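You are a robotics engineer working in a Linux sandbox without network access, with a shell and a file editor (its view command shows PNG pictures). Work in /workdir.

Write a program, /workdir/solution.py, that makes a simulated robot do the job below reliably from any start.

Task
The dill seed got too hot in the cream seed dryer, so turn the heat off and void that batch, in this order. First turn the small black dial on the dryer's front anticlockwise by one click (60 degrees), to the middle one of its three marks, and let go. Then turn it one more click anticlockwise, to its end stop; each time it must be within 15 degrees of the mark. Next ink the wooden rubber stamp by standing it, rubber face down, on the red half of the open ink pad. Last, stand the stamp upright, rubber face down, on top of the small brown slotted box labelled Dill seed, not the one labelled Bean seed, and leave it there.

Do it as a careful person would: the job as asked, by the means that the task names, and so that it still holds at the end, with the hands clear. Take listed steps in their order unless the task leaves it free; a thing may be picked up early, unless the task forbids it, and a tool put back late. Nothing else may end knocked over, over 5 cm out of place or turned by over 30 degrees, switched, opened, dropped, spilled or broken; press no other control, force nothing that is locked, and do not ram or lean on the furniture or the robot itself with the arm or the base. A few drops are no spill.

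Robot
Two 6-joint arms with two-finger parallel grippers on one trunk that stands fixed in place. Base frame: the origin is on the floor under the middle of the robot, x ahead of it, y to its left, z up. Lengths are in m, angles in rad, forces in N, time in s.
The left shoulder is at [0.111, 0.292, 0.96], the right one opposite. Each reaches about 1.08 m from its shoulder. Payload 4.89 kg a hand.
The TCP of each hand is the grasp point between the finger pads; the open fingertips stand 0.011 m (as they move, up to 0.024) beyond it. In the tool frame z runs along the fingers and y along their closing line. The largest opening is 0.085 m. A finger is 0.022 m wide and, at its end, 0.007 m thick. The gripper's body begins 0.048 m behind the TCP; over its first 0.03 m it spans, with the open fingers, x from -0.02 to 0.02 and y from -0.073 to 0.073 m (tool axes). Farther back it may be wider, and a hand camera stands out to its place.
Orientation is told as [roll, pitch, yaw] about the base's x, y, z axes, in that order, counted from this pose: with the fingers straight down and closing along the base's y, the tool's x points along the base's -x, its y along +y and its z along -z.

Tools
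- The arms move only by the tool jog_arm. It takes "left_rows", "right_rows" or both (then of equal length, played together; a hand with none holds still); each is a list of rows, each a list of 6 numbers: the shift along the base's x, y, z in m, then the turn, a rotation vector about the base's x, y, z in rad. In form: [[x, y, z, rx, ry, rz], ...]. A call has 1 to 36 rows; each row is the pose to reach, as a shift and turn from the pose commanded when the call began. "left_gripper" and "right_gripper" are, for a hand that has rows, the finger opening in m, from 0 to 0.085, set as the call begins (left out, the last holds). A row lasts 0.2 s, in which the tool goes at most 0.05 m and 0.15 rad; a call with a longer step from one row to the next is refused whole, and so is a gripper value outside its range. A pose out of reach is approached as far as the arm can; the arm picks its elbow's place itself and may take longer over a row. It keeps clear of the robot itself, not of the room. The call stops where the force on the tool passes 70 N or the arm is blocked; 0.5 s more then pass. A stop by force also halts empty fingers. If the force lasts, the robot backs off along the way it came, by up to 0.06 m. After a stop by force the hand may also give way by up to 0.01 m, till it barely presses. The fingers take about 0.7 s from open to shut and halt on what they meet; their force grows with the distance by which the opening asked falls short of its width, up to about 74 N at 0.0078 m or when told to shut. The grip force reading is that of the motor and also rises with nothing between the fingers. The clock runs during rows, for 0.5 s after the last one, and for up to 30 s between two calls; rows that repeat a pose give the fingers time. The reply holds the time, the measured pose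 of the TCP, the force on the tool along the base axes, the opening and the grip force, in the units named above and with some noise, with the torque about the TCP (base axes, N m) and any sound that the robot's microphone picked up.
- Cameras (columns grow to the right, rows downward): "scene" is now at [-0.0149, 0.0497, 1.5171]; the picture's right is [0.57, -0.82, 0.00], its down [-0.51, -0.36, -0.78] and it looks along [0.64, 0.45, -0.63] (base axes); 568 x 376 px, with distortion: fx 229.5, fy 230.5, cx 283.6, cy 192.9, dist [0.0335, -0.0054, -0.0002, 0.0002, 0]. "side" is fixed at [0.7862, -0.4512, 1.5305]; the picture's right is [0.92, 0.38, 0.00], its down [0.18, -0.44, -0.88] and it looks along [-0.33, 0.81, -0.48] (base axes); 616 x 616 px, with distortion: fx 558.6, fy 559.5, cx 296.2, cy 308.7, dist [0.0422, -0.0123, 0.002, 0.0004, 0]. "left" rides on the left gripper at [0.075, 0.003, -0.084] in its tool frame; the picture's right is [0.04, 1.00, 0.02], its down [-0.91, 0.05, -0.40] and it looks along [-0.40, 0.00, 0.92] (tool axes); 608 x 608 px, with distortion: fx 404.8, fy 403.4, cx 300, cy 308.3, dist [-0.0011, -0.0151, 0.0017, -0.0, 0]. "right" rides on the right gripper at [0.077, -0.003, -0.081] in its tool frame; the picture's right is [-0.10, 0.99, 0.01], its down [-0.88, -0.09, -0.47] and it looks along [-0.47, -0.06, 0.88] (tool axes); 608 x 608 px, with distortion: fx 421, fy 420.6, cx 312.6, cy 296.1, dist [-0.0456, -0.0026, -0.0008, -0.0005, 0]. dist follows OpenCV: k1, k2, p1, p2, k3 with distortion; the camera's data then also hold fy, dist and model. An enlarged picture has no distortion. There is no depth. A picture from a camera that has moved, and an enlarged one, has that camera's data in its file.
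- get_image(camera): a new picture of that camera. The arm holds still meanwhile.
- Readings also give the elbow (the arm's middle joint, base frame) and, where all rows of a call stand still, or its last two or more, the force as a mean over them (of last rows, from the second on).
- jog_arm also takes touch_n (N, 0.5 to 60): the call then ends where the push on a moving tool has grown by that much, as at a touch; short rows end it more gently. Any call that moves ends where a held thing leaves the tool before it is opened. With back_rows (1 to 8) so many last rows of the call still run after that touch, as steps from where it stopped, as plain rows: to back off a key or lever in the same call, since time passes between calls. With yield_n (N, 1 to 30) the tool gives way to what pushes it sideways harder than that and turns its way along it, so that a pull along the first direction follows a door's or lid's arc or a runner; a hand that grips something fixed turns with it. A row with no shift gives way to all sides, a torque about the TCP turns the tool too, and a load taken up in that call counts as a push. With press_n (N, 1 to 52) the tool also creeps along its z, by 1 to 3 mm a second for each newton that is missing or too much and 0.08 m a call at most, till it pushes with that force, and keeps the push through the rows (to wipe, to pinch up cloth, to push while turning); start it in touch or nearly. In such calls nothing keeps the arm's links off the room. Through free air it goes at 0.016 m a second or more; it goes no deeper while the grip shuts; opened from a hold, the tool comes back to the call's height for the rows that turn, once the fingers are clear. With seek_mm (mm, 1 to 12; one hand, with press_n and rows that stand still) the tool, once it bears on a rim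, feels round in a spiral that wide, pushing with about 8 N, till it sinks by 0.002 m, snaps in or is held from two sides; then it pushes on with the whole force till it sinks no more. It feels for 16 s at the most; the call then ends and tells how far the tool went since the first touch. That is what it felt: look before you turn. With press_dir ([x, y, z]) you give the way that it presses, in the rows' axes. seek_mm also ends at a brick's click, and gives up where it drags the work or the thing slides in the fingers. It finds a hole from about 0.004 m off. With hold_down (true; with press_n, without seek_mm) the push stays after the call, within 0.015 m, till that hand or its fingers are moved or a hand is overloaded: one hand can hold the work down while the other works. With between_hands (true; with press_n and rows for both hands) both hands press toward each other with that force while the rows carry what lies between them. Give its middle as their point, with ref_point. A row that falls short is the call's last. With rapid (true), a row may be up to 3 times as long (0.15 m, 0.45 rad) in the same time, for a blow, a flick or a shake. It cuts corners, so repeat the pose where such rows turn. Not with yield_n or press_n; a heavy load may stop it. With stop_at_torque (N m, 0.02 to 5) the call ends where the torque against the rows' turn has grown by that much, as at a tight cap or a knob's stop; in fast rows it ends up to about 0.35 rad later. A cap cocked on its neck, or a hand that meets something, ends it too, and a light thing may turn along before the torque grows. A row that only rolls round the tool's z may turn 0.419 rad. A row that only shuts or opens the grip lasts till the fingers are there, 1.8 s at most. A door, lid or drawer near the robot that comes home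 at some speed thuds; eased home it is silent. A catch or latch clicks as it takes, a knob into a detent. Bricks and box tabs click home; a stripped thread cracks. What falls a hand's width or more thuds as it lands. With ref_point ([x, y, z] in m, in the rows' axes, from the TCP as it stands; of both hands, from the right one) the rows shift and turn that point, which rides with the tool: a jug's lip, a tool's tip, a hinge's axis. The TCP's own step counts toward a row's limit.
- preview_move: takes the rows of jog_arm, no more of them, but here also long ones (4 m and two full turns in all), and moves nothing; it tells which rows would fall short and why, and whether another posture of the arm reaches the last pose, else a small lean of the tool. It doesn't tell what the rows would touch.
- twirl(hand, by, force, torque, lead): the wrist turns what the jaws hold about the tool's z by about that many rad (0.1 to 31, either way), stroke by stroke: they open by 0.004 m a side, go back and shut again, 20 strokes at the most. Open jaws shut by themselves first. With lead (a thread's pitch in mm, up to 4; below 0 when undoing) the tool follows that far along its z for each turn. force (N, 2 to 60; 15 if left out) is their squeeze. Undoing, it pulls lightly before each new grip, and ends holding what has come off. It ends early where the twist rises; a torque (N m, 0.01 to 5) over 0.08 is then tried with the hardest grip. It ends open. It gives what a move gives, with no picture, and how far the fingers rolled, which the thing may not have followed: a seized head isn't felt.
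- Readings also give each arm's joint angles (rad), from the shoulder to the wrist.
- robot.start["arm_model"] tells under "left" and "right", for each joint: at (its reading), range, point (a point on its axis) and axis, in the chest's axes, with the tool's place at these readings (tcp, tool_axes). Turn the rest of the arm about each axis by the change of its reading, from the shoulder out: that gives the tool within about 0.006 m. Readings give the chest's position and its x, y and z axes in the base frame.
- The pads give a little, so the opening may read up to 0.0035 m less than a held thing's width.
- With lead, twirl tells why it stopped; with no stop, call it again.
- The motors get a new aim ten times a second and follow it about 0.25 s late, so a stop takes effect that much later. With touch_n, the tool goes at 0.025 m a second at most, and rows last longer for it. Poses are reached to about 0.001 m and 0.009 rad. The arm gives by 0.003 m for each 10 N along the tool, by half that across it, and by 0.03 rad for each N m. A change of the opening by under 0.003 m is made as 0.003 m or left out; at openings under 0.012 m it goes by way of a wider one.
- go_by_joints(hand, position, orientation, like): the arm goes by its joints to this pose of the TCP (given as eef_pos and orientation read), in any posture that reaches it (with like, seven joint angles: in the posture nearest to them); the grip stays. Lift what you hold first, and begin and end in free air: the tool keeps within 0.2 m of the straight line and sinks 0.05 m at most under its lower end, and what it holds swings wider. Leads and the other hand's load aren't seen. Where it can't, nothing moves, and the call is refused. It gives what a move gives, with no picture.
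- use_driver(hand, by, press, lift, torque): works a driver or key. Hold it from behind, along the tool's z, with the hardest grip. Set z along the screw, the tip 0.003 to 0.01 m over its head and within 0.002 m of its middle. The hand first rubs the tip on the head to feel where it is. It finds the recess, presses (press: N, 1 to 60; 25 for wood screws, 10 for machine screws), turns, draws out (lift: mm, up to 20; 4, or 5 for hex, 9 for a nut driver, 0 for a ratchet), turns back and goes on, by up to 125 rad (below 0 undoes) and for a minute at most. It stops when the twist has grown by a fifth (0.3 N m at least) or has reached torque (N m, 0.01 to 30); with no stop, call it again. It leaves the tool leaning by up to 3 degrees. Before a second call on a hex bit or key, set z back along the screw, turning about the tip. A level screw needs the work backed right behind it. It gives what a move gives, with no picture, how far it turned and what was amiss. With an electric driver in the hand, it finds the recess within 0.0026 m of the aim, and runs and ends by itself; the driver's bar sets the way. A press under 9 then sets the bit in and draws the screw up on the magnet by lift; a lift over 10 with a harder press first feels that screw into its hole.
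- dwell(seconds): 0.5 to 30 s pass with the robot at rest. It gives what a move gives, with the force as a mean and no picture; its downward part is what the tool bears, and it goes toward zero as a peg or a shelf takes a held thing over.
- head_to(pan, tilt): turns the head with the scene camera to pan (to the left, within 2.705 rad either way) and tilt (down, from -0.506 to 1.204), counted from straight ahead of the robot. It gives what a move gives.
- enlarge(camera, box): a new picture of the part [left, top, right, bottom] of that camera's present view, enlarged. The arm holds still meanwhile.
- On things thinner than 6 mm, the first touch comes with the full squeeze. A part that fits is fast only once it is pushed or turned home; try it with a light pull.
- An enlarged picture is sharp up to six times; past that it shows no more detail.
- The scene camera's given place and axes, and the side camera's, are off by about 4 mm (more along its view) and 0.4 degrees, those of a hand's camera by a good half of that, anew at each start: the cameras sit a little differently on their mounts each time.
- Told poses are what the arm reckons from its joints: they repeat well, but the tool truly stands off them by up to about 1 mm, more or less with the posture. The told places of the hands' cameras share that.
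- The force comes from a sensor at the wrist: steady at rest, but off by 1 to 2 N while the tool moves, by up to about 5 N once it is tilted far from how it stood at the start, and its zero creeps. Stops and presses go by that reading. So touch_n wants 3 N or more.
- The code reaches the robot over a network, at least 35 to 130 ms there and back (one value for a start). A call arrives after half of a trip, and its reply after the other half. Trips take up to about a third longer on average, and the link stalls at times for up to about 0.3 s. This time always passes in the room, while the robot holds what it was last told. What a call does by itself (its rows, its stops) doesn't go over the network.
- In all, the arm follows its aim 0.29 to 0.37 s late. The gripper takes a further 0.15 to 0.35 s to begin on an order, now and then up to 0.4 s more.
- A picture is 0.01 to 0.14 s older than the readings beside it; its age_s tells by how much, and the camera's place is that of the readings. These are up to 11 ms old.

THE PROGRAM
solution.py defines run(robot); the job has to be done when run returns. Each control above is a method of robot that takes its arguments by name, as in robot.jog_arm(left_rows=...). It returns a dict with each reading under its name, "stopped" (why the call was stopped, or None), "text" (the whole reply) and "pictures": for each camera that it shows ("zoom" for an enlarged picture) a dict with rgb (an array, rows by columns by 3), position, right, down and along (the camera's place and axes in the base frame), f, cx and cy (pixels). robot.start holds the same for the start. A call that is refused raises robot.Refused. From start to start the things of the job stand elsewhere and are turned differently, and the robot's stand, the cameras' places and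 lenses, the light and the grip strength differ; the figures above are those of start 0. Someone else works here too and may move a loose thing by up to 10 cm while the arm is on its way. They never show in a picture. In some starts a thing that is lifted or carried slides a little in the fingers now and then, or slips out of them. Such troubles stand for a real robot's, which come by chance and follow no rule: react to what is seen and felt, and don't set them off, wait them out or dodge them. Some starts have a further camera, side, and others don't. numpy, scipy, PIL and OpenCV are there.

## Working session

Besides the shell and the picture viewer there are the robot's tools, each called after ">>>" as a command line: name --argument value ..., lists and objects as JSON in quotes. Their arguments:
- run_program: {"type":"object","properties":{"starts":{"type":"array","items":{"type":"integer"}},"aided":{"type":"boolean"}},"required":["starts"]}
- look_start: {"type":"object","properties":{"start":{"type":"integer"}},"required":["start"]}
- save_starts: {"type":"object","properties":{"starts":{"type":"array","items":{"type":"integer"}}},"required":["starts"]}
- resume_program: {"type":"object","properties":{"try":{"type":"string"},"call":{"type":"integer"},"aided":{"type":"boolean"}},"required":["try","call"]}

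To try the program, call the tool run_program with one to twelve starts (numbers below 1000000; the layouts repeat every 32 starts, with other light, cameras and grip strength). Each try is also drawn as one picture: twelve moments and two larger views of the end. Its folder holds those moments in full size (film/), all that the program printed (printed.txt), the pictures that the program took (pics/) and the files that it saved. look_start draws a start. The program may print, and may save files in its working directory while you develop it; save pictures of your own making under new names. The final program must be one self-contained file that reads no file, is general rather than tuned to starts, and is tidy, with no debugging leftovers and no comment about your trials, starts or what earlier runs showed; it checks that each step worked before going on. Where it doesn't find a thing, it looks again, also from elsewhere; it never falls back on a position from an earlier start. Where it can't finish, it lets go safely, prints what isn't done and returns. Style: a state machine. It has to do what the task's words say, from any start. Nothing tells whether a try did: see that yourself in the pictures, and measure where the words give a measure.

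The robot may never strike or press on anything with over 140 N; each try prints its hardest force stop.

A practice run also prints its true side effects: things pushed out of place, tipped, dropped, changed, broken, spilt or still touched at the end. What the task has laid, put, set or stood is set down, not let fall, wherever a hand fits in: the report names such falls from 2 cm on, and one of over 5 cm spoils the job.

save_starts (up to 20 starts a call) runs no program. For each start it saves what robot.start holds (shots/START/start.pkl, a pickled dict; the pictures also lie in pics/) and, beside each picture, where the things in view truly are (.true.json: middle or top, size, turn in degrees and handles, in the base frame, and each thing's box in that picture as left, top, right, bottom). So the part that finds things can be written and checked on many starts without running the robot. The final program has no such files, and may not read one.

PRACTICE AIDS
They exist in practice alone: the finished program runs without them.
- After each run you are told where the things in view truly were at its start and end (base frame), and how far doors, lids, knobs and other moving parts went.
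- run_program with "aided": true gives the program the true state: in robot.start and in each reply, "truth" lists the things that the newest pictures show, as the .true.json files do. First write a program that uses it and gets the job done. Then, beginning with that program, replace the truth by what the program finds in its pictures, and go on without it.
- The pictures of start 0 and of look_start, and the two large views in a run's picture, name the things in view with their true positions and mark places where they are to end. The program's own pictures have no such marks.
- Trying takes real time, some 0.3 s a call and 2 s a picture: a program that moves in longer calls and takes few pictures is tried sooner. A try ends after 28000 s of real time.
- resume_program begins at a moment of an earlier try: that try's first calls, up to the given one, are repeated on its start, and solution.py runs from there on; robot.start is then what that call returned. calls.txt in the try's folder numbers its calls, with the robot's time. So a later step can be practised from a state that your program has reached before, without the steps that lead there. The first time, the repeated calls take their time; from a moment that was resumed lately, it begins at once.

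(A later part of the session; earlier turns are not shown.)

View /workdir/pics/scenes0.png

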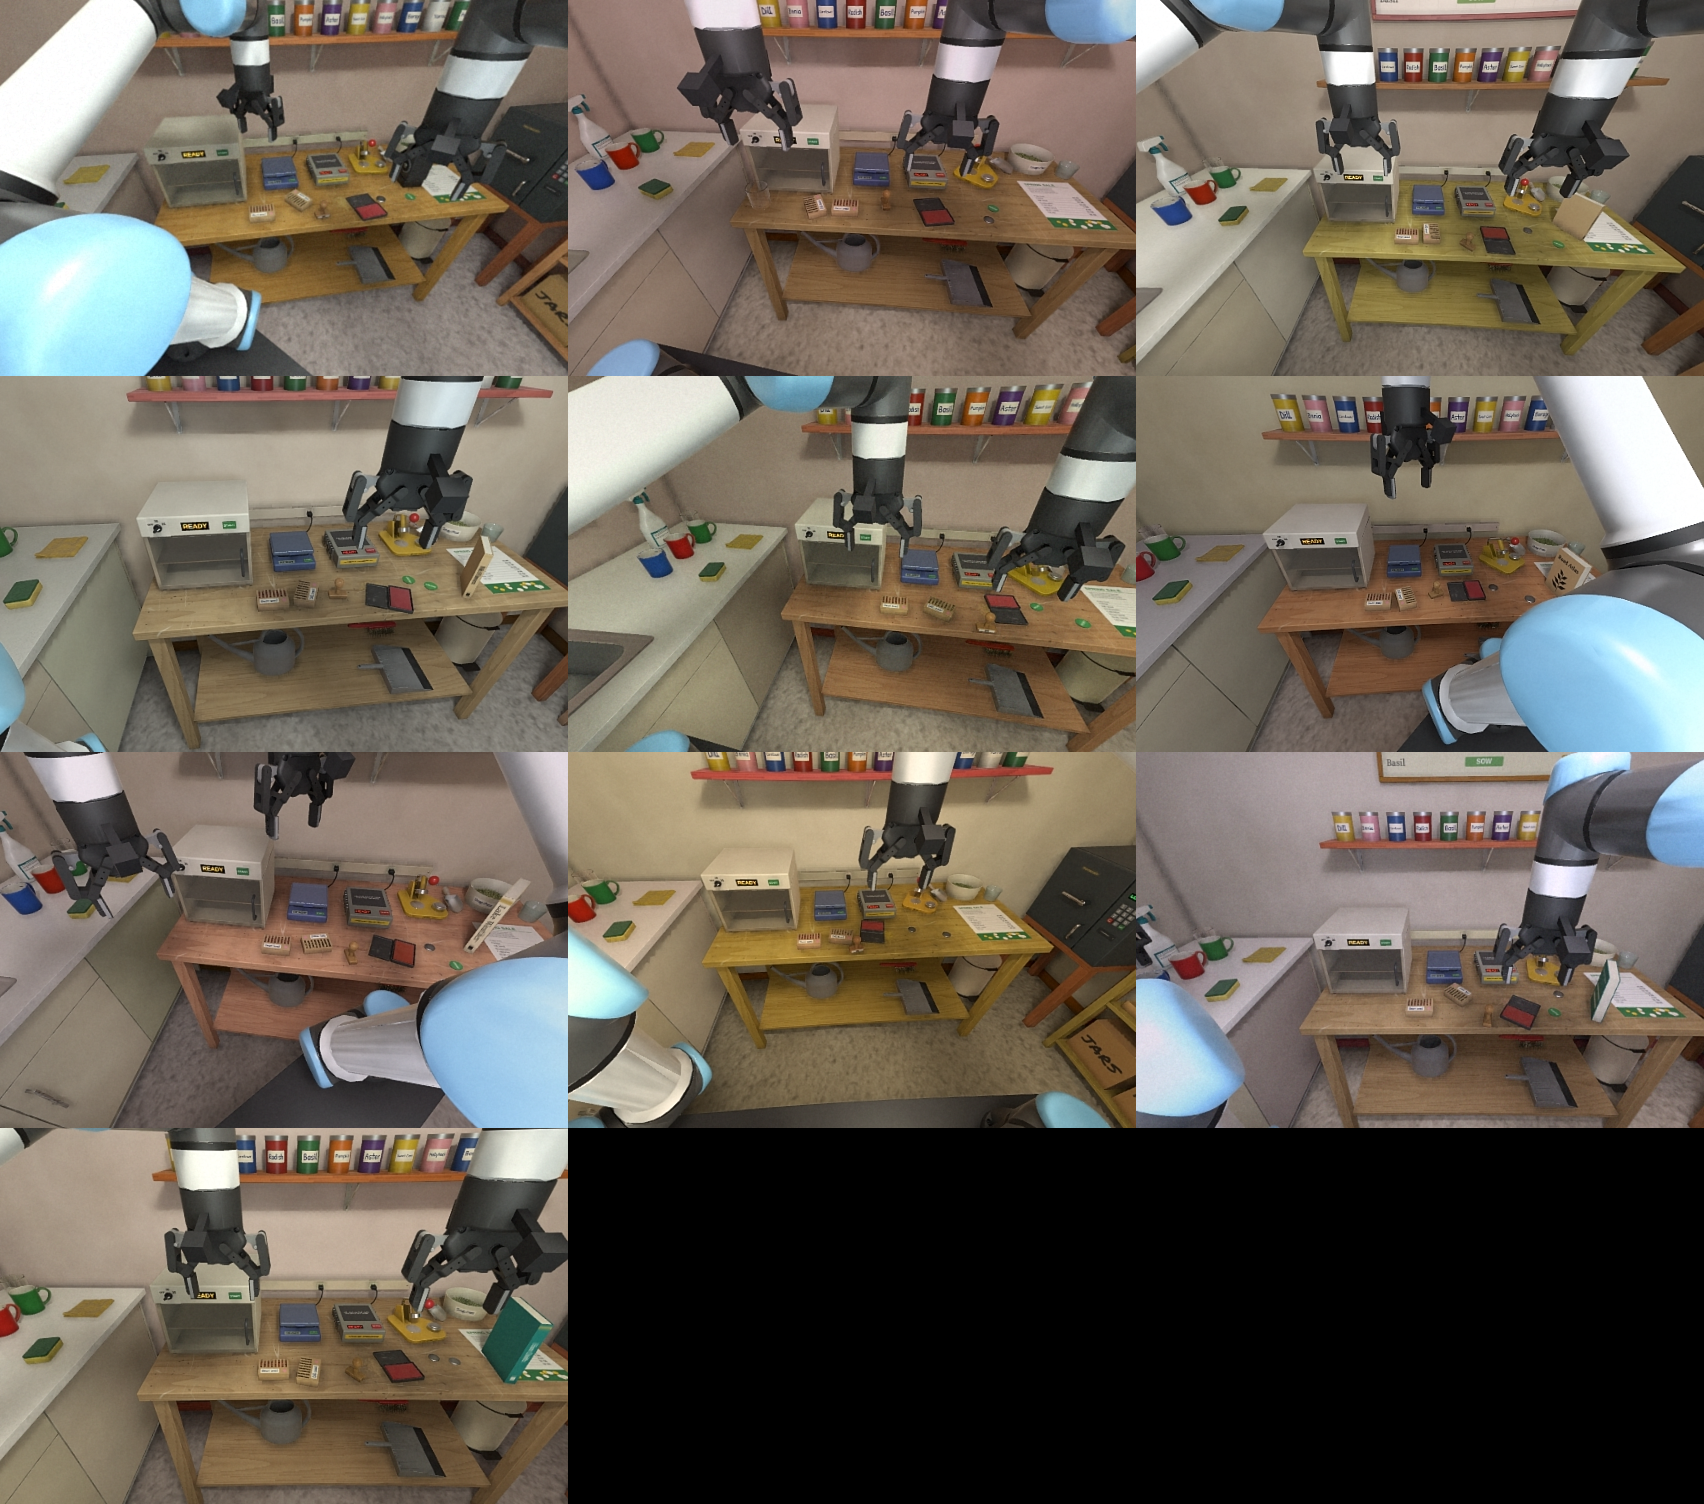

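View /workdir/pics/scenes1.png

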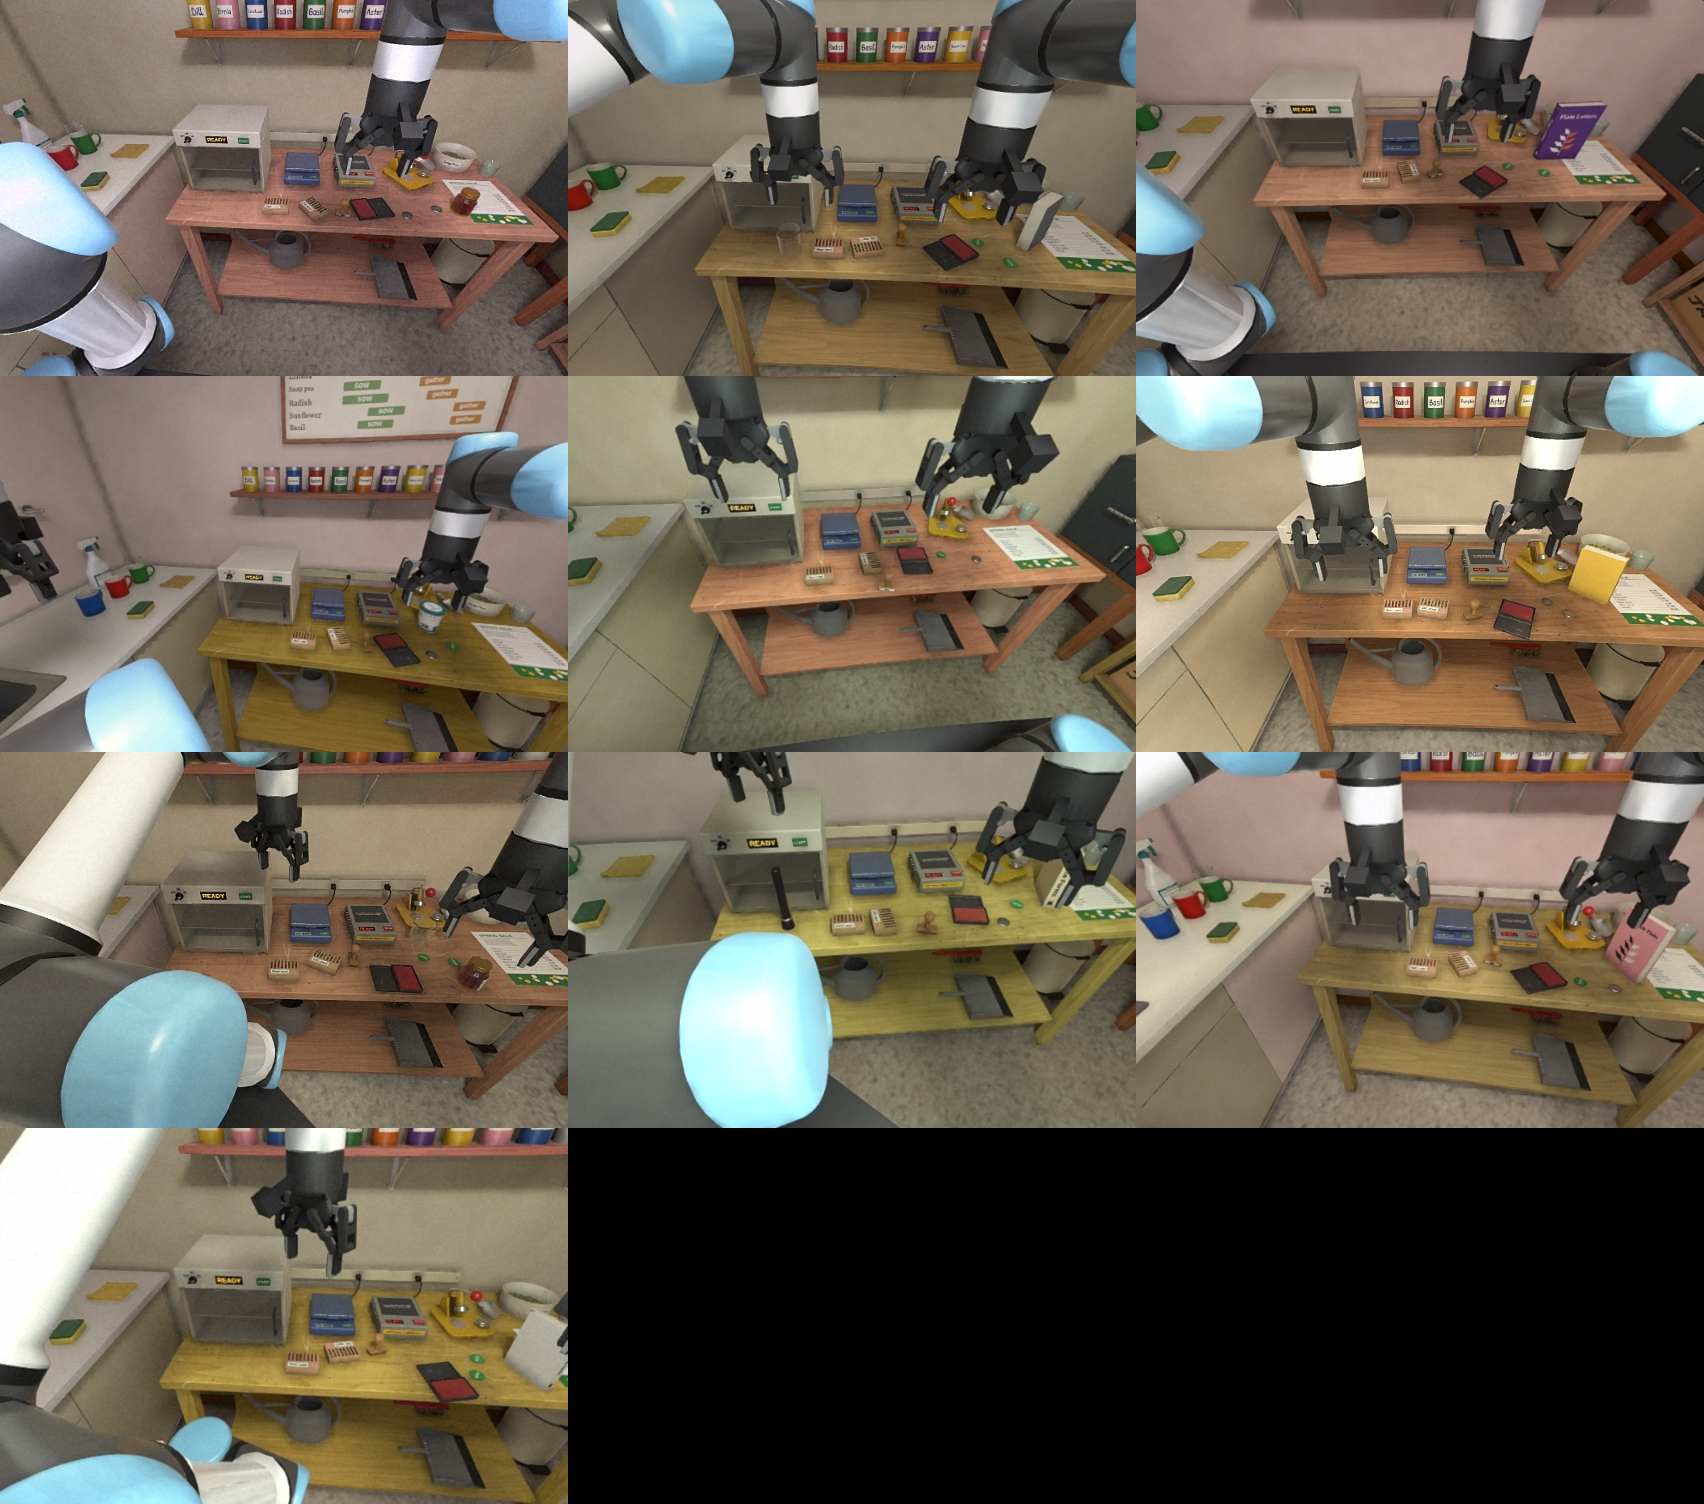

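```bash
cd /workdir; python3 -c "
from PIL import Image
for cam in ['side','right']:
  W=Image.new('RGB',(616*3,616*3))
  for i,s in enumerate([1,2,3,5,6,7,14,17,19]):
    W.paste(Image.open(f'shots/{s}/pics/000_{cam}.png'),(616*(i%3),616*(i//3)))
  W.save(f'pics/{cam}s.png')
"
cat > lst2.py <<'E'
import pickle,json,glob,sys,numpy as np
np.set_printoptions(precision=3,suppress=True)
for s in sorted(int(p.split('/')[1]) for p in glob.glob('shots/*')):
    T={}
    for c in ['scene','left','right','side']:
        try: t=json.load(open(f'shots/{s}/pics/000_{c}.true.json'))['things']
        except: continue
        for x in t: T[(x['name'],tuple(x.get('centre',x.get('top'))))]=x
    dial=[x for x in T.values() if 'dial' in x['name']][0]
    key=[x for x in T.values() if 'key' in x['name']]
    a=np.array(dial['axis']);a/=np.linalg.norm(a); o=np.array(dial['pivot']); R=np.array([a,[-a[1],a[0],0],[0,0,1]])
    yaw=np.degrees(np.arctan2(a[1],a[0]))
    print('==',s,round(yaw),'robot',R@(-o))
    for k,x in sorted(T.items()):
        print('   ',k[0],R@(np.array(k[1])-o),x.get('size'),None if x.get('yaw') is None else round(x['yaw']-yaw))
E
python3 lst2.py
```

```text
== 0 43 robot [-0.779 -0.368 -1.112]
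    ink pad [-0.129 -0.763 -0.238] [0.096, 0.058] -82
    rubber stamp [-0.118 -0.565 -0.213] [0.062, 0.032, 0.078] -86
    seed dryer door [ 0.007 -0.107 -0.14 ] None None
    seed dryer heat dial [-0.008  0.     0.   ] None None
    seed dryer start key [-0.003 -0.204  0.   ] None None
    seed drying box [-0.085 -0.324 -0.237] [0.1, 0.07, 0.03] -90
    seed drying box [-0.028 -0.484 -0.237] [0.1, 0.07, 0.03] 36
== 1 7 robot [-0.764 -0.401 -1.119]
    ink pad [-0.106 -0.666 -0.238] [0.096, 0.058] -81
    rubber stamp [-0.044 -0.481 -0.213] [0.062, 0.032, 0.078] -173
    seed dryer heat dial [-0.008 -0.     0.   ] None None
    seed drying box [-0.086 -0.206 -0.237] [0.1, 0.07, 0.03] 23
== 2 1 robot [-0.742 -0.355 -1.107]
    ink pad [-0.045 -0.711 -0.238] [0.096, 0.058] 87
    rubber stamp [-0.117 -0.58  -0.213] [0.062, 0.032, 0.078] 49
    seed dryer heat dial [-0.008  0.     0.   ] None None
    seed dryer start key [-0.003 -0.205  0.   ] None None
    seed drying box [-0.064 -0.43  -0.237] [0.1, 0.07, 0.03] -180
== 3 6 robot [-0.774 -0.262 -1.106]
    ink pad [-0.112 -0.745 -0.238] [0.096, 0.058] -22
    rubber stamp [-0.073 -0.546 -0.213] [0.062, 0.032, 0.078] 84
    seed dryer heat dial [-0.008 -0.     0.   ] None None
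    seed drying box [-0.067 -0.442 -0.237] [0.1, 0.07, 0.03] -21
== 4 6 robot [-0.784 -0.336 -1.11 ]
    ink pad [-0.002 -0.735 -0.238] [0.096, 0.058] 93
    rubber stamp [-0.147 -0.644 -0.213] [0.062, 0.032, 0.078] -91
    seed dryer heat dial [-0.008 -0.     0.   ] None None
    seed dryer start key [-0.003 -0.205  0.   ] None None
    seed drying box [-0.081 -0.494 -0.237] [0.1, 0.07, 0.03] -114
== 5 -41 robot [-0.75  -0.404 -1.102]
    ink pad [-0.03  -0.726 -0.238] [0.096, 0.058] 0
    rubber stamp [-0.047 -0.561 -0.213] [0.062, 0.032, 0.078] 112
    seed dryer heat dial [-0.008 -0.     0.   ] None None
    seed drying box [-0.071 -0.431 -0.237] [0.1, 0.07, 0.03] 194
== 6 -45 robot [-0.728 -0.364 -1.113]
    ink pad [-0.058 -0.768 -0.238] [0.096, 0.058] -16
    rubber stamp [-0.1   -0.585 -0.213] [0.062, 0.032, 0.078] 14
    seed dryer heat dial [-0.008  0.     0.   ] None None
    seed dryer start key [-0.003 -0.205  0.   ] None None
    seed drying box [-0.058 -0.465 -0.237] [0.1, 0.07, 0.03] 105
== 7 1 robot [-0.801 -0.396 -1.111]
    ink pad [ 0.009 -0.619 -0.238] [0.096, 0.058] 78
    rubber stamp [-0.137 -0.525 -0.213] [0.062, 0.032, 0.078] -78
    seed dryer heat dial [-0.009  0.     0.   ] None None
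    seed drying box [-0.064 -0.466 -0.237] [0.1, 0.07, 0.03] -101
== 8 3 robot [-0.783 -0.39  -1.122]
    ink pad [-0.119 -0.687 -0.238] [0.096, 0.058] -125
    rubber stamp [-0.136 -0.574 -0.213] [0.062, 0.032, 0.078] 164
    seed dryer heat dial [-0.008 -0.001  0.   ] None None
    seed drying box [-0.009 -0.479 -0.237] [0.1, 0.07, 0.03] 44
== 9 4 robot [-0.751 -0.34  -1.113]
    ink pad [-0.092 -0.754 -0.238] [0.096, 0.058] -82
    rubber stamp [-0.102 -0.594 -0.213] [0.062, 0.032, 0.078] 40
    seed dryer heat dial [-0.008  0.001  0.   ] None None
    seed dryer start key [-0.003 -0.205  0.   ] None None
    seed drying box [-0.096 -0.441 -0.237] [0.1, 0.07, 0.03] -13
== 10 1 robot [-0.788 -0.412 -1.119]
    ink pad [-0.072 -0.669 -0.238] [0.096, 0.058] -167
    rubber stamp [-0.101 -0.585 -0.213] [0.062, 0.032, 0.078] -97
    seed dryer heat dial [-0.009  0.     0.   ] None None
    seed drying box [-0.091 -0.471 -0.237] [0.1, 0.07, 0.03] -141
== 11 2 robot [-0.751 -0.404 -1.121]
    ink pad [-0.052 -0.772 -0.238] [0.096, 0.058] 28
    rubber stamp [-0.02  -0.581 -0.213] [0.062, 0.032, 0.078] -10
    seed dryer heat dial [-0.009  0.     0.   ] None None
    seed dryer start key [-0.002 -0.205  0.   ] None None
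    seed drying box [-0.072 -0.456 -0.237] [0.1, 0.07, 0.03] 101
== 12 1 robot [-0.78  -0.408 -1.112]
    ink pad [-0.076 -0.757 -0.238] [0.096, 0.058] 36
    rubber stamp [-0.048 -0.554 -0.213] [0.062, 0.032, 0.078] -71
    seed dryer heat dial [-0.008  0.     0.   ] None None
    seed drying box [-0.042 -0.449 -0.237] [0.1, 0.07, 0.03] 11
== 13 0 robot [-0.771 -0.398 -1.116]
    ink pad [-0.033 -0.678 -0.238] [0.096, 0.058] 110
    rubber stamp [-0.07  -0.574 -0.213] [0.062, 0.032, 0.078] -165
    seed dryer heat dial [-0.008  0.     0.   ] None None
    seed drying box [-0.055 -0.465 -0.237] [0.1, 0.07, 0.03] -165
== 14 0 robot [-0.719 -0.339 -1.117]
    ink pad [ 0.01  -0.701 -0.238] [0.096, 0.058] 86
    rubber stamp [-0.156 -0.56  -0.213] [0.062, 0.032, 0.078] -103
    seed dryer heat dial [-0.008  0.     0.   ] None None
    seed dryer start key [-0.001 -0.205  0.   ] None None
    seed drying box [-0.034 -0.521 -0.237] [0.1, 0.07, 0.03] -178
== 15 -7 robot [-0.801 -0.417 -1.108]
    ink pad [-0.074 -0.733 -0.238] [0.096, 0.058] 65
    rubber stamp [-0.1   -0.581 -0.213] [0.062, 0.032, 0.078] 107
    seed dryer heat dial [-0.008  0.     0.   ] None None
    seed drying box [-0.078 -0.449 -0.237] [0.1, 0.07, 0.03] -100
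== 16 43 robot [-0.722 -0.397 -1.108]
    ink pad [-0.106 -0.729 -0.238] [0.096, 0.058] -2
    rubber stamp [-0.022 -0.571 -0.213] [0.062, 0.032, 0.078] -8
    seed dryer door [ 0.006 -0.108 -0.14 ] None None
    seed dryer heat dial [-0.008 -0.     0.   ] None None
    seed dryer start key [-0.004 -0.205  0.   ] None None
    seed drying box [-0.087 -0.325 -0.237] [0.1, 0.07, 0.03] -90
    seed drying box [-0.044 -0.469 -0.237] [0.1, 0.07, 0.03] -116
== 17 39 robot [-0.799 -0.353 -1.105]
    flashlight [-0.062 -0.136 -0.147] [0.042, 0.042, 0.21] 0
    ink pad [-0.067 -0.722 -0.238] [0.096, 0.058] -99
    rubber stamp [-0.12  -0.568 -0.213] [0.062, 0.032, 0.078] 76
    seed dryer door [ 0.006 -0.107 -0.139] None None
    seed dryer heat dial [-0.009 -0.     0.   ] None None
    seed dryer start key [-0.003 -0.206  0.   ] None None
    seed drying box [-0.08  -0.434 -0.237] [0.1, 0.07, 0.03] -176
== 18 1 robot [-0.789 -0.422 -1.122]
    ink pad [-0.059 -0.748 -0.238] [0.096, 0.058] 23
    rubber stamp [-0.009 -0.574 -0.213] [0.062, 0.032, 0.078] -108
    seed dryer heat dial [-0.008  0.     0.   ] None None
    seed drying box [-0.044 -0.464 -0.237] [0.1, 0.07, 0.03] 24
== 19 45 robot [-0.793 -0.406 -1.106]
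    ink pad [-0.154 -0.753 -0.238] [0.096, 0.058] -79
    rubber stamp [-0.001 -0.566 -0.213] [0.062, 0.032, 0.078] 111
    seed dryer heat dial [-0.008 -0.     0.   ] None None
    seed dryer start key [-0.003 -0.205  0.   ] None None
    seed drying box [-0.024 -0.449 -0.237] [0.1, 0.07, 0.03] 103
```

View /workdir/pics/sides.png

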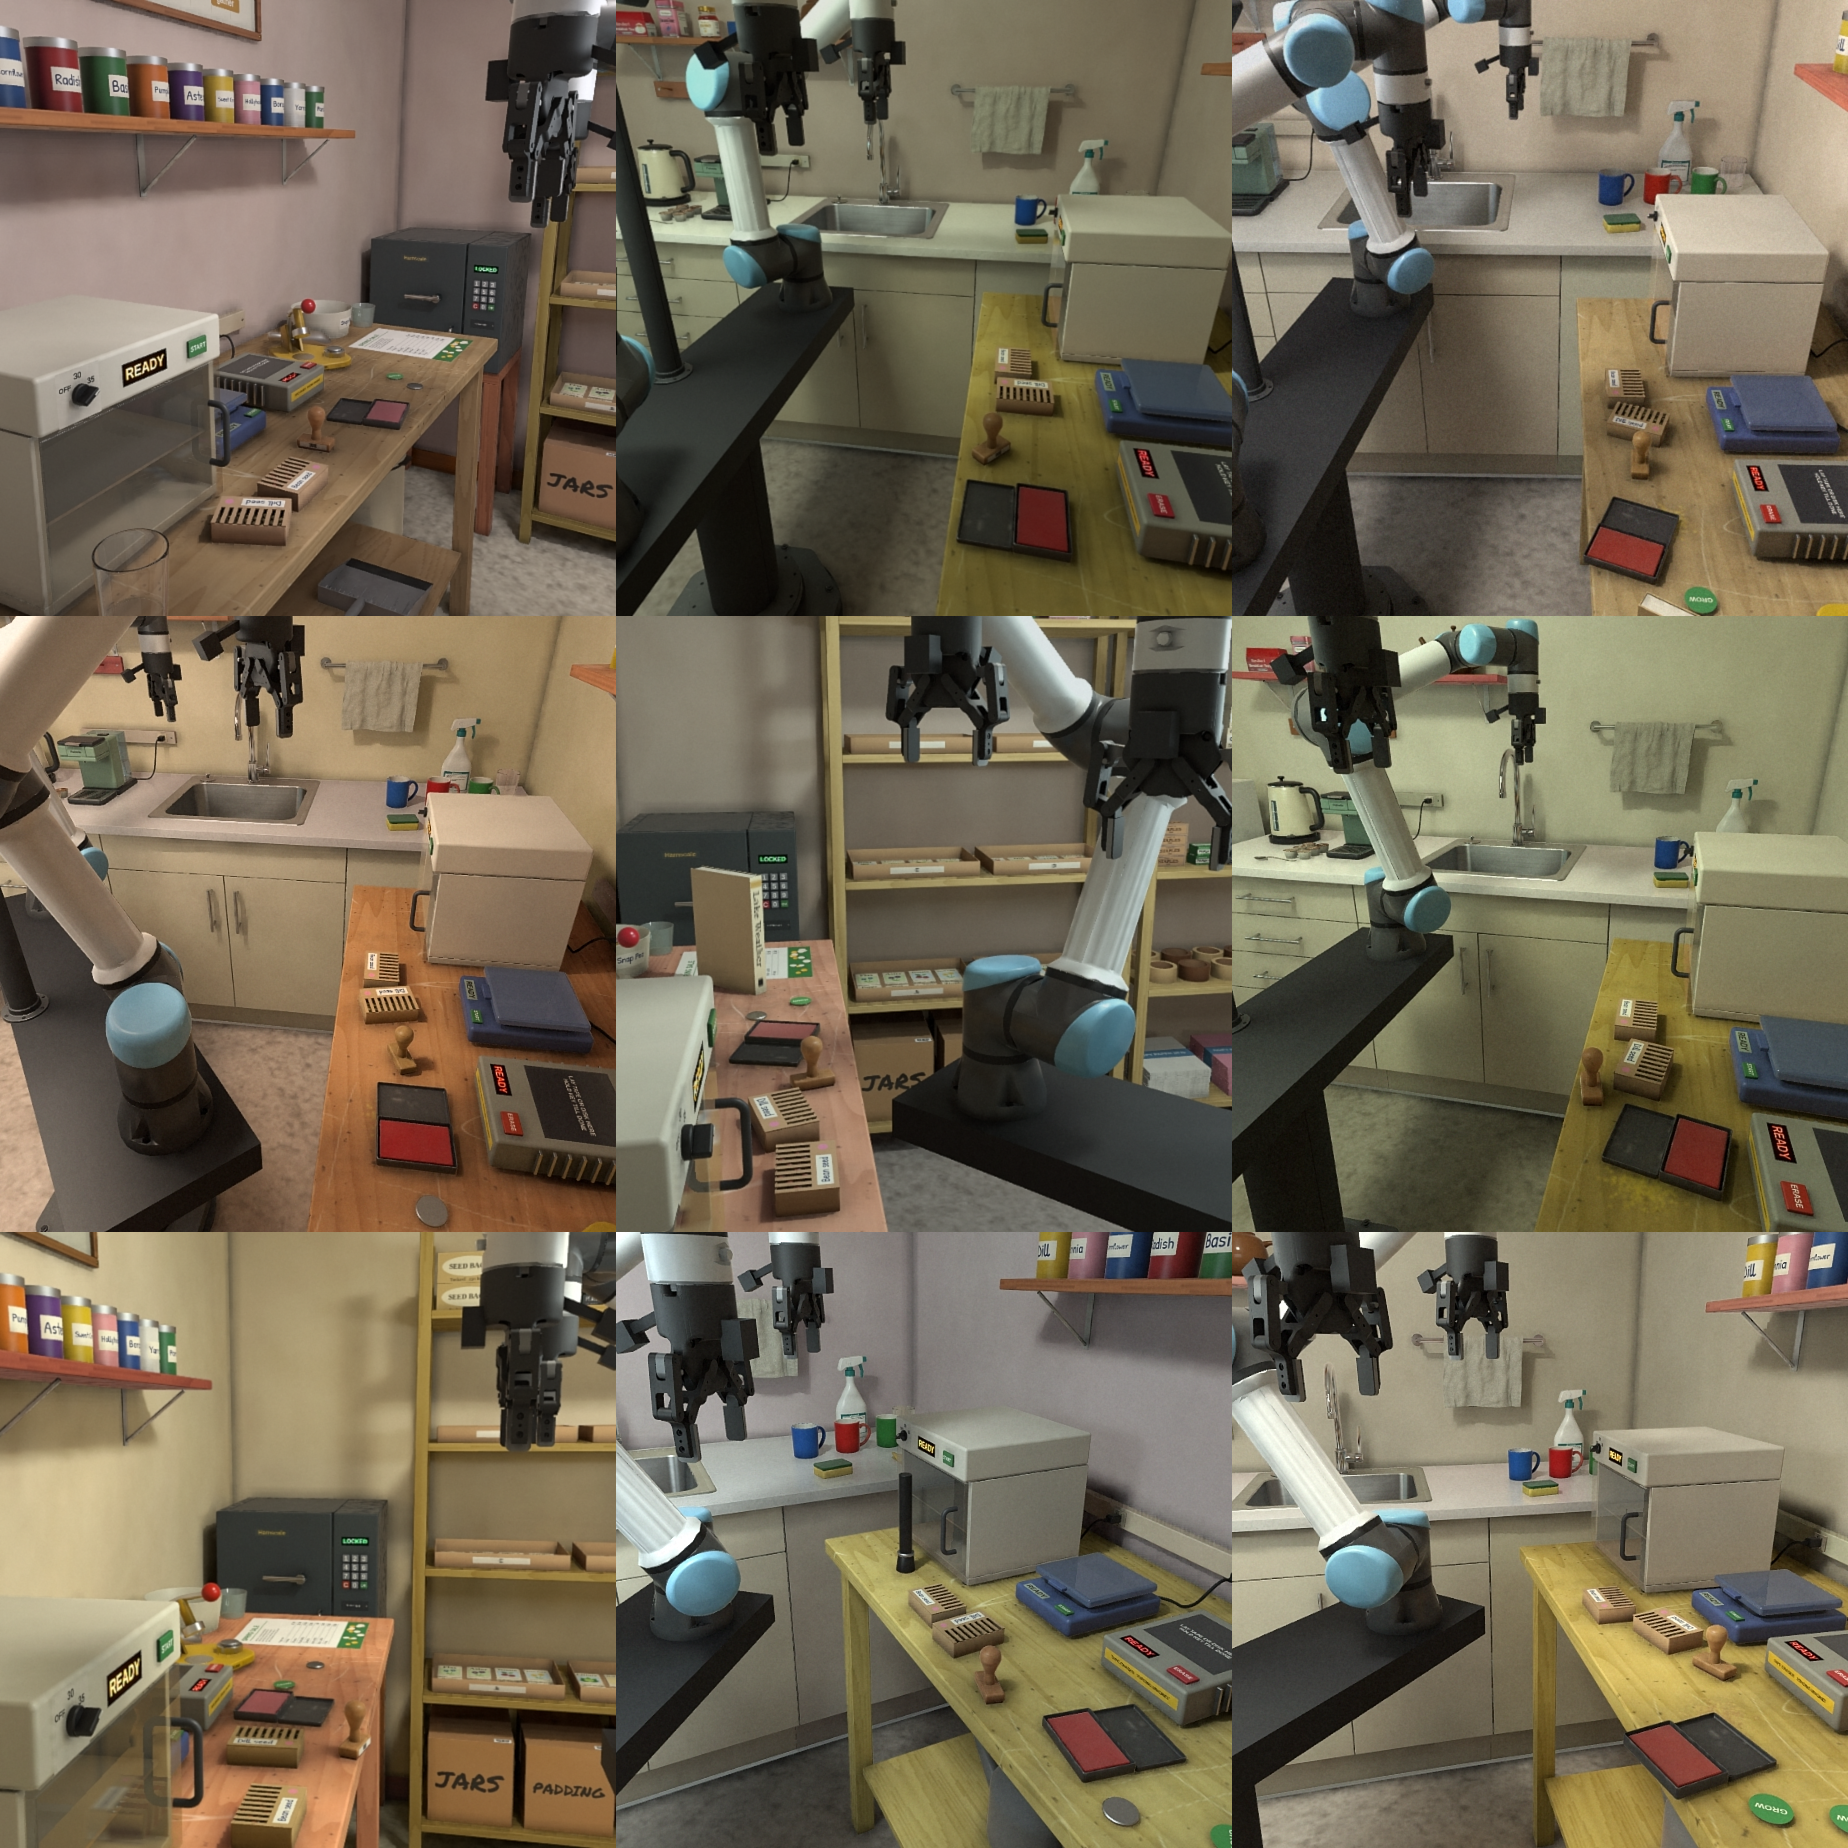

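```bash
cd /workdir; mkdir -p dev; cat > dev/base.py <<'E'
import numpy as np, cv2, pickle, json
from scipy.spatial.transform import Rotation as Rot
np.set_printoptions(precision=4,suppress=True,linewidth=200)
DOWN=np.diag([-1.,1.,-1.])
def pose(r,h):
    return np.array(r[h+'_eef_pos'],float), Rot.from_euler('xyz',r[h+'_orientation']).as_matrix()@DOWN
def rpy(R): return Rot.from_matrix(R@DOWN).as_euler('xyz').tolist()
def Rz(a): return Rot.from_rotvec([0,0,a]).as_matrix()
def Ry(a): return Rot.from_rotvec([0,a,0]).as_matrix()
def Rx(a): return Rot.from_rotvec([a,0,0]).as_matrix()
def proj(p,X):
    X=np.atleast_2d(X)-p['position']
    x,y,z=X@p['right'],X@p['down'],X@p['along']
    x=x/z;y=y/z
    if 'dist' in p and p['dist'] is not None:
        k1,k2,p1,p2,k3=p['dist'];r2=x*x+y*y;g=1+k1*r2+k2*r2**2+k3*r2**3
        x,y=x*g+2*p1*x*y+p2*(r2+2*x*x),y*g+p1*(r2+2*y*y)+2*p2*x*y
    return np.stack([p['f']*x+p['cx'],p.get('fy',p['f'])*y+p['cy']],-1)
class Bot:
    def __init__(s,robot):
        s.robot=robot; s.r=robot.start
    def move(s,h,p,R=None,grip=None,step=0.04,rs=0.12,**kw):
        while True:
            p0,R0=pose(s.r,h)
            if R is None: R=R0
            d=np.array(p)-p0; w=Rot.from_matrix(R@R0.T).as_rotvec()
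            n=max(1,int(np.ceil(max(np.linalg.norm(d)/step,np.linalg.norm(w)/rs))))
            rows=[list(map(float,np.r_[d,w]*(i+1)/n)) for i in range(min(n,36))]
            a={h+'_rows':rows}
            if grip is not None: a[h+'_gripper']=grip
            s.r=s.robot.jog_arm(**a,**kw)
            if s.r['stopped']: print('STOP',s.r['stopped']); return s.r
            if n<=36: return s.r
def truth(r,name): return [t for t in r['truth'] if name in t['name']]
E
cat dev/base.py > solution.py; cat >> solution.py <<'E'
def run(robot):
    b=Bot(robot); st=robot.start
    print([m for m in dir(robot) if not m.startswith('_')])
    dial=truth(st,'dial')[0]; stamp=truth(st,'stamp')[0]; box=truth(st,'drying box')[0]; pad=truth(st,'pad')[0]
    for cam in ['side','scene']:
        for t in [dial,stamp,box]:
            u=proj(st['pictures'][cam],t['centre'])[0]
            try:
                r=robot.enlarge(camera=cam,box=[int(u[0]-48),int(u[1]-48),int(u[0]+48),int(u[1]+48)])
                print(r['text']); print({k:{a:(v.shape if a=='rgb' else v) for a,v in p.items()} for k,p in r['pictures'].items()})
            except robot.Refused as e: print(e)
    a=np.array(dial['axis']);a/=np.linalg.norm(a);yaw=np.arctan2(a[1],a[0]); o=np.array(dial['pivot'])
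    R=Rz(yaw)@Ry(-np.radians(55))@DOWN
    r=b.move('left',o-R[:,2]*0.12,R); print(r['text'],list(r),list(r['pictures']))
    r=robot.get_image(camera='left'); print(r['text'],list(r))
    r=b.move('left',o-R[:,2]*0.06,R)
    r=robot.get_image(camera='left')
    u=proj(r['pictures']['left'],dial['centre'])[0]
    robot.enlarge(camera='left',box=[int(u[0]-100),int(u[1]-100),int(u[0]+100),int(u[1]+100)])
    r=b.move('left',o-R[:,2]*0.2,R)
    print(robot.preview_move(left_rows=[[0.5,0,0,0,0,0],[0.9,0,0,0,0,0]]))
    s=np.array(stamp['centre'])
    R=Rz(yaw)@DOWN
    for hgt in [0.25,0.15,0.08]:
        r=b.move('right',s+[0,0,hgt],R)
        r=robot.get_image(camera='right')
    r=b.move('right',s+[0,0,0.2],R)
    r=b.move('right',np.array(box['centre'])+[0,0,0.2],R)
    r=b.move('right',np.array(box['centre'])+[0,0,0.1],R)
    r=robot.get_image(camera='right')
    r=robot.head_to(pan=0.3,tilt=0.6); print(r['text'],list(r['pictures']))
E
```

```text
(no output)
```

>>> run_program --starts '[14,2]' --aided true

```text
start 14: the program ran to its end; ended at 18 s after 24 calls; force stops 0; side effects: none; picture: runs/002_start14/film.png
truly, at the start (base frame, m): seed dryer heat dial middle [0.711, 0.339, 1.117], turned to 60.0 degrees (shut -60.0, open 60.0); rubber stamp middle [0.563, -0.221, 0.904], turned -103.0 degrees; ink pad top [0.729, -0.362, 0.879], turned 86.0 degrees; seed drying box middle [0.685, -0.182, 0.88], turned -178.0 degrees; seed dryer start key middle [0.718, 0.134, 1.117], slid to -0.0 (shut 0.0, open 0.003)
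truly, at the end (base frame, m): seed dryer heat dial middle [0.711, 0.339, 1.117], turned to 60.0 degrees (shut -60.0, open 60.0); rubber stamp middle [0.563, -0.221, 0.904], turned -103.0 degrees; ink pad top [0.729, -0.362, 0.879], turned 86.0 degrees; seed drying box middle [0.685, -0.182, 0.88], turned -178.0 degrees; disc polisher start key middle [0.806, -0.135, 0.908], slid to -0.0 (shut 0.0, open 0.003); ink pad middle [0.693, -0.359, 0.873], turned 86.0 degrees; seed drying box middle [0.636, 0.014, 0.88], turned -90.0 degrees; tape eraser erase key middle [0.818, -0.375, 0.928], slid to -0.0 (shut 0.0, open 0.003); disc polisher middle [0.894, -0.085, 0.891], turned -90.0 degrees; disc polisher lid middle [0.908, -0.085, 0.925], turned to -0.0 degrees (shut 0.0, open 95.0); tape eraser middle [0.895, -0.325, 0.895], turned -90.0 degrees; seed dryer start key middle [0.718, 0.134, 1.117], slid to -0.0 (shut 0.0, open 0.003); badge blank middle [0.719, -0.479, 0.868], turned -144.0 degrees; seed dryer door middle [0.726, 0.232, 0.978], turned to 0.0 degrees (shut 0.0, open 100.0); disc polisher cord middle [1.051, -0.15, 0.891]; seed dryer middle [0.862, 0.235, 1.008], turned -90.0 degrees
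truly, parts that move: seed dryer heat dial turns from -60 (shut) to 60 (open) degrees: 60 at the start, 60 to 60 on the way, 60 at the end; seed dryer start key slides from 0 (shut) to 3 (open) mm: -0 at the start, -0 to -0 on the way, -0 at the end; seed dryer door turns from 0 (shut) to 100 (open) degrees: 0 at the start, 0 to 0 on the way, 0 at the end; disc polisher start key slides from 0 (shut) to 3 (open) mm: -0 at the start, -0 to -0 on the way, -0 at the end; tape eraser erase key slides from 0 (shut) to 3 (open) mm: -0 at the start, -0 to -0 on the way, -0 at the end; disc polisher lid turns from 0 (shut) to 95 (open) degrees: -0 at the start, -0 to -0 on the way, -0 at the end
s', 'right_elbow', "left joints allow a turn about the tool's z of", 'chest position', 'chest axes', 'head pan, tilt', 'truth', 'pictures'] []
taken ['stopped', 'text', 'taken', 'truth', 'pictures']
{'stopped': None, 'text': 'left hand would fall short: row 2 (row 2: joint 3 at its end (1 is at the shoulder); short by 0.384 m and 0.0 rad; no clear posture reaches the last pose from here)', 'left hand would fall short': 'row 2 (row 2: joint 3 at its end (1 is at the shoulder); short by 0.384 m and 0.0 rad; no clear posture reaches the last pose from here)', 'truth': [{'name': 'seed dryer heat dial', 'centre': [0.711, 0.339, 1.117], 'handles': [[0.705, 0.339, 1.117]], 'moves': 'turns', 'axis': [1.0, 0.0, 0.0], 'pivot': [0.719, 0.339, 1.117], 'now': 60.0, 'shut_open': [-60.0, 60.0]}, {'name': 'rubber stamp', 'centre': [0.563, -0.221, 0.904], 'size': [0.062, 0.032, 0.078], 'yaw': -103.0, 'tilt': 0, 'foot_top_z': [0.865, 0.943], 'handles': [[0.563, -0.221, 0.926]]}, {'name': 'ink pad', 'top': [0.729, -0.362, 0.879], 'size': [0.096, 0.058], 'yaw': 86.0}, {'name': 'seed drying box', 'centre':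 [0.685, -0.182, 0.88], 'size': [0.1, 0.07, 0.03], 'yaw': -178.0, 'tilt': 0, 'foot_top_z': [0.865, 0.895]}, {'name': 'seed dryer start key', 'centre': [0.718, 0.134, 1.117], 'handles': [[0.715, 0.134, 1.117]], 'moves': 'slides', 'axis': [1.0, 0.0, 0.0], 'now': -0.0, 'shut_open': [0.0, 0.003]}, {'name': 'seed dryer door', 'centre': [0.726, 0.232, 0.978], 'handles': [[0.694, 0.104, 0.98]], 'moves': 'turns', 'axis': [0.0, 0.0, -1.0], 'pivot': [0.724, 0.39, 0.865], 'now': 0.0, 'shut_open': [0.0, 100.0]}, {'name': 'seed dryer', 'centre': [0.862, 0.235, 1.008], 'size': [0.32, 0.285, 0.285], 'yaw': -90.0, 'tilt': 0, 'foot_top_z': [0.865, 1.15]}], 'pictures': {}}
clock: 17.8
left_eef_pos: [0.5551, 0.3385, 1.2318]
left_orientation: [0.0, -0.96, 0.004]
left_ft_force: [-0.5, -2.4, 1.7]
left_moment: [0.25, 0.13, 0.3]
left_opening: 0.0852
left_finger_force: 0.0
left_joint angles: [-0.18, -0.407, 0.0, 2.135, 2.681, 1.426, -0.101]
left_elbow: [-0.1039, 0.383, 1.35]
right_eef_pos: [0.6855, -0.1818, 0.9806]
right_orientation: [0.0, 0.0, 0.0]
right_ft_force: [-0.1, -0.2, 0.2]
right_moment: [0.01, -0.01, 0.02]
right_opening: 0.0852
right_finger_force: 0.1
right_joint angles: [0.162, 0.445, 0.0, 1.44, 1.885, 1.571, 0.162]
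right_elbow: [0.239, -0.3841, 1.3438]
chest position: [-0.0001, 0.0001, 0.9598]
chest axes: [[1.0, 0.0, 0.0], [0.0, 1.0, 0.0], [0.0, 0.0, 1.0]]
head pan, tilt: [0.302, 0.6] []

start 2: the program ran to its end; ended at 17 s after 24 calls; force stops 0; side effects: none; picture: runs/002_start2/film.png
truly, at the start (base frame, m): seed dryer heat dial middle [0.73, 0.362, 1.107], turned to 60.0 degrees (shut -60.0, open 60.0); rubber stamp middle [0.627, -0.219, 0.894], turned 50.0 degrees; ink pad top [0.7, -0.349, 0.869], turned 88.0 degrees; seed drying box middle [0.678, -0.069, 0.87], turned -179.0 degrees; seed dryer start key middle [0.737, 0.157, 1.107], slid to -0.0 (shut 0.0, open 0.003)
truly, at the end (base frame, m): seed dryer heat dial middle [0.73, 0.362, 1.107], turned to 60.0 degrees (shut -60.0, open 60.0); rubber stamp middle [0.627, -0.219, 0.894], turned 50.0 degrees; ink pad top [0.7, -0.349, 0.869], turned 88.0 degrees; seed drying box middle [0.678, -0.069, 0.87], turned -179.0 degrees; seed drying box middle [0.656, 0.036, 0.87], turned -89.0 degrees; disc polisher start key middle [0.827, -0.112, 0.898], slid to -0.0 (shut 0.0, open 0.003); disc polisher middle [0.915, -0.061, 0.88], turned -89.0 degrees; disc polisher lid middle [0.928, -0.061, 0.915], turned to -0.0 degrees (shut 0.0, open 95.0); seed dryer start key middle [0.737, 0.157, 1.107], slid to -0.0 (shut 0.0, open 0.003); ink pad middle [0.665, -0.348, 0.863], turned 88.0 degrees; seed dryer door middle [0.745, 0.255, 0.968], turned to 0.0 degrees (shut 0.0, open 100.0); tape eraser erase key middle [0.84, -0.352, 0.918], slid to -0.0 (shut 0.0, open 0.003); tape eraser middle [0.917, -0.301, 0.885], turned -89.0 degrees; seed dryer middle [0.881, 0.258, 0.997],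 turned -89.0 degrees
truly, parts that move: seed dryer heat dial turns from -60 (shut) to 60 (open) degrees: 60 at the start, 60 to 60 on the way, 60 at the end; seed dryer start key slides from 0 (shut) to 3 (open) mm: -0 at the start, -0 to -0 on the way, -0 at the end; seed dryer door turns from 0 (shut) to 100 (open) degrees: 0 at the start, 0 to 0 on the way, 0 at the end; disc polisher start key slides from 0 (shut) to 3 (open) mm: -0 at the start, -0 to -0 on the way, -0 at the end; tape eraser erase key slides from 0 (shut) to 3 (open) mm: -0 at the start, -0 to -0 on the way, -0 at the end; disc polisher lid turns from 0 (shut) to 95 (open) degrees: -0 at the start, -0 to -0 on the way, -0 at the end
'right_elbow', "left joints allow a turn about the tool's z of", 'chest position', 'chest axes', 'head pan, tilt', 'truth', 'pictures'] []
taken ['stopped', 'text', 'taken', 'truth', 'pictures']
{'stopped': None, 'text': 'left hand would fall short: row 2 (row 2: joint 3 at its end (1 is at the shoulder); short by 0.397 m and 0.0 rad; no clear posture reaches the last pose from here)', 'left hand would fall short': 'row 2 (row 2: joint 3 at its end (1 is at the shoulder); short by 0.397 m and 0.0 rad; no clear posture reaches the last pose from here)', 'truth': [{'name': 'seed dryer heat dial', 'centre': [0.73, 0.362, 1.107], 'handles': [[0.724, 0.362, 1.107]], 'moves': 'turns', 'axis': [1.0, 0.01, 0.0], 'pivot': [0.738, 0.362, 1.107], 'now': 60.0, 'shut_open': [-60.0, 60.0]}, {'name': 'rubber stamp', 'centre': [0.627, -0.219, 0.894], 'size': [0.062, 0.032, 0.078], 'yaw': 50.0, 'tilt': 0, 'foot_top_z': [0.855, 0.933], 'handles': [[0.627, -0.219, 0.916]]}, {'name': 'ink pad', 'top': [0.7, -0.349, 0.869], 'size': [0.096, 0.058], 'yaw': 88.0}, {'name': 'seed drying box',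 'centre': [0.678, -0.069, 0.87], 'size': [0.1, 0.07, 0.03], 'yaw': -179.0, 'tilt': 0, 'foot_top_z': [0.855, 0.885]}, {'name': 'seed dryer start key', 'centre': [0.737, 0.157, 1.107], 'handles': [[0.735, 0.157, 1.107]], 'moves': 'slides', 'axis': [1.0, 0.01, 0.0], 'now': -0.0, 'shut_open': [0.0, 0.003]}, {'name': 'seed dryer door', 'centre': [0.745, 0.255, 0.968], 'handles': [[0.714, 0.127, 0.97]], 'moves': 'turns', 'axis': [0.0, 0.0, -1.0], 'pivot': [0.742, 0.413, 0.855], 'now': 0.0, 'shut_open': [0.0, 100.0]}, {'name': 'seed dryer', 'centre': [0.881, 0.258, 0.997], 'size': [0.32, 0.285, 0.285], 'yaw': -89.0, 'tilt': 0, 'foot_top_z': [0.855, 1.14]}], 'pictures': {}}
clock: 16.8
left_eef_pos: [0.574, 0.3605, 1.2217]
left_orientation: [0.002, -0.96, 0.007]
left_ft_force: [-1.1, 0.9, 0.4]
left_moment: [-0.13, -0.11, -0.08]
left_opening: 0.0851
left_finger_force: 0.0
left_joint angles: [-0.237, -0.36, 0.0, 2.133, 2.721, 1.384, -0.134]
left_elbow: [-0.0839, 0.3781, 1.3581]
right_eef_pos: [0.6782, -0.0688, 0.97]
right_orientation: [0.0, 0.0, 0.017]
right_ft_force: [0.1, -0.1, 0.1]
right_moment: [0.02, 0.04, -0.01]
right_opening: 0.0851
right_finger_force: 0.0
right_joint angles: [0.326, 0.55, 0.0, 1.306, 1.855, 1.571, 0.309]
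right_elbow: [0.2679, -0.3422, 1.322]
chest position: [0.0002, -0.0001, 0.9599]
chest axes: [[1.0, 0.0, 0.0], [0.0, 1.0, 0.0], [0.0, 0.0, 1.0]]
head pan, tilt: [0.3, 0.599] []
```

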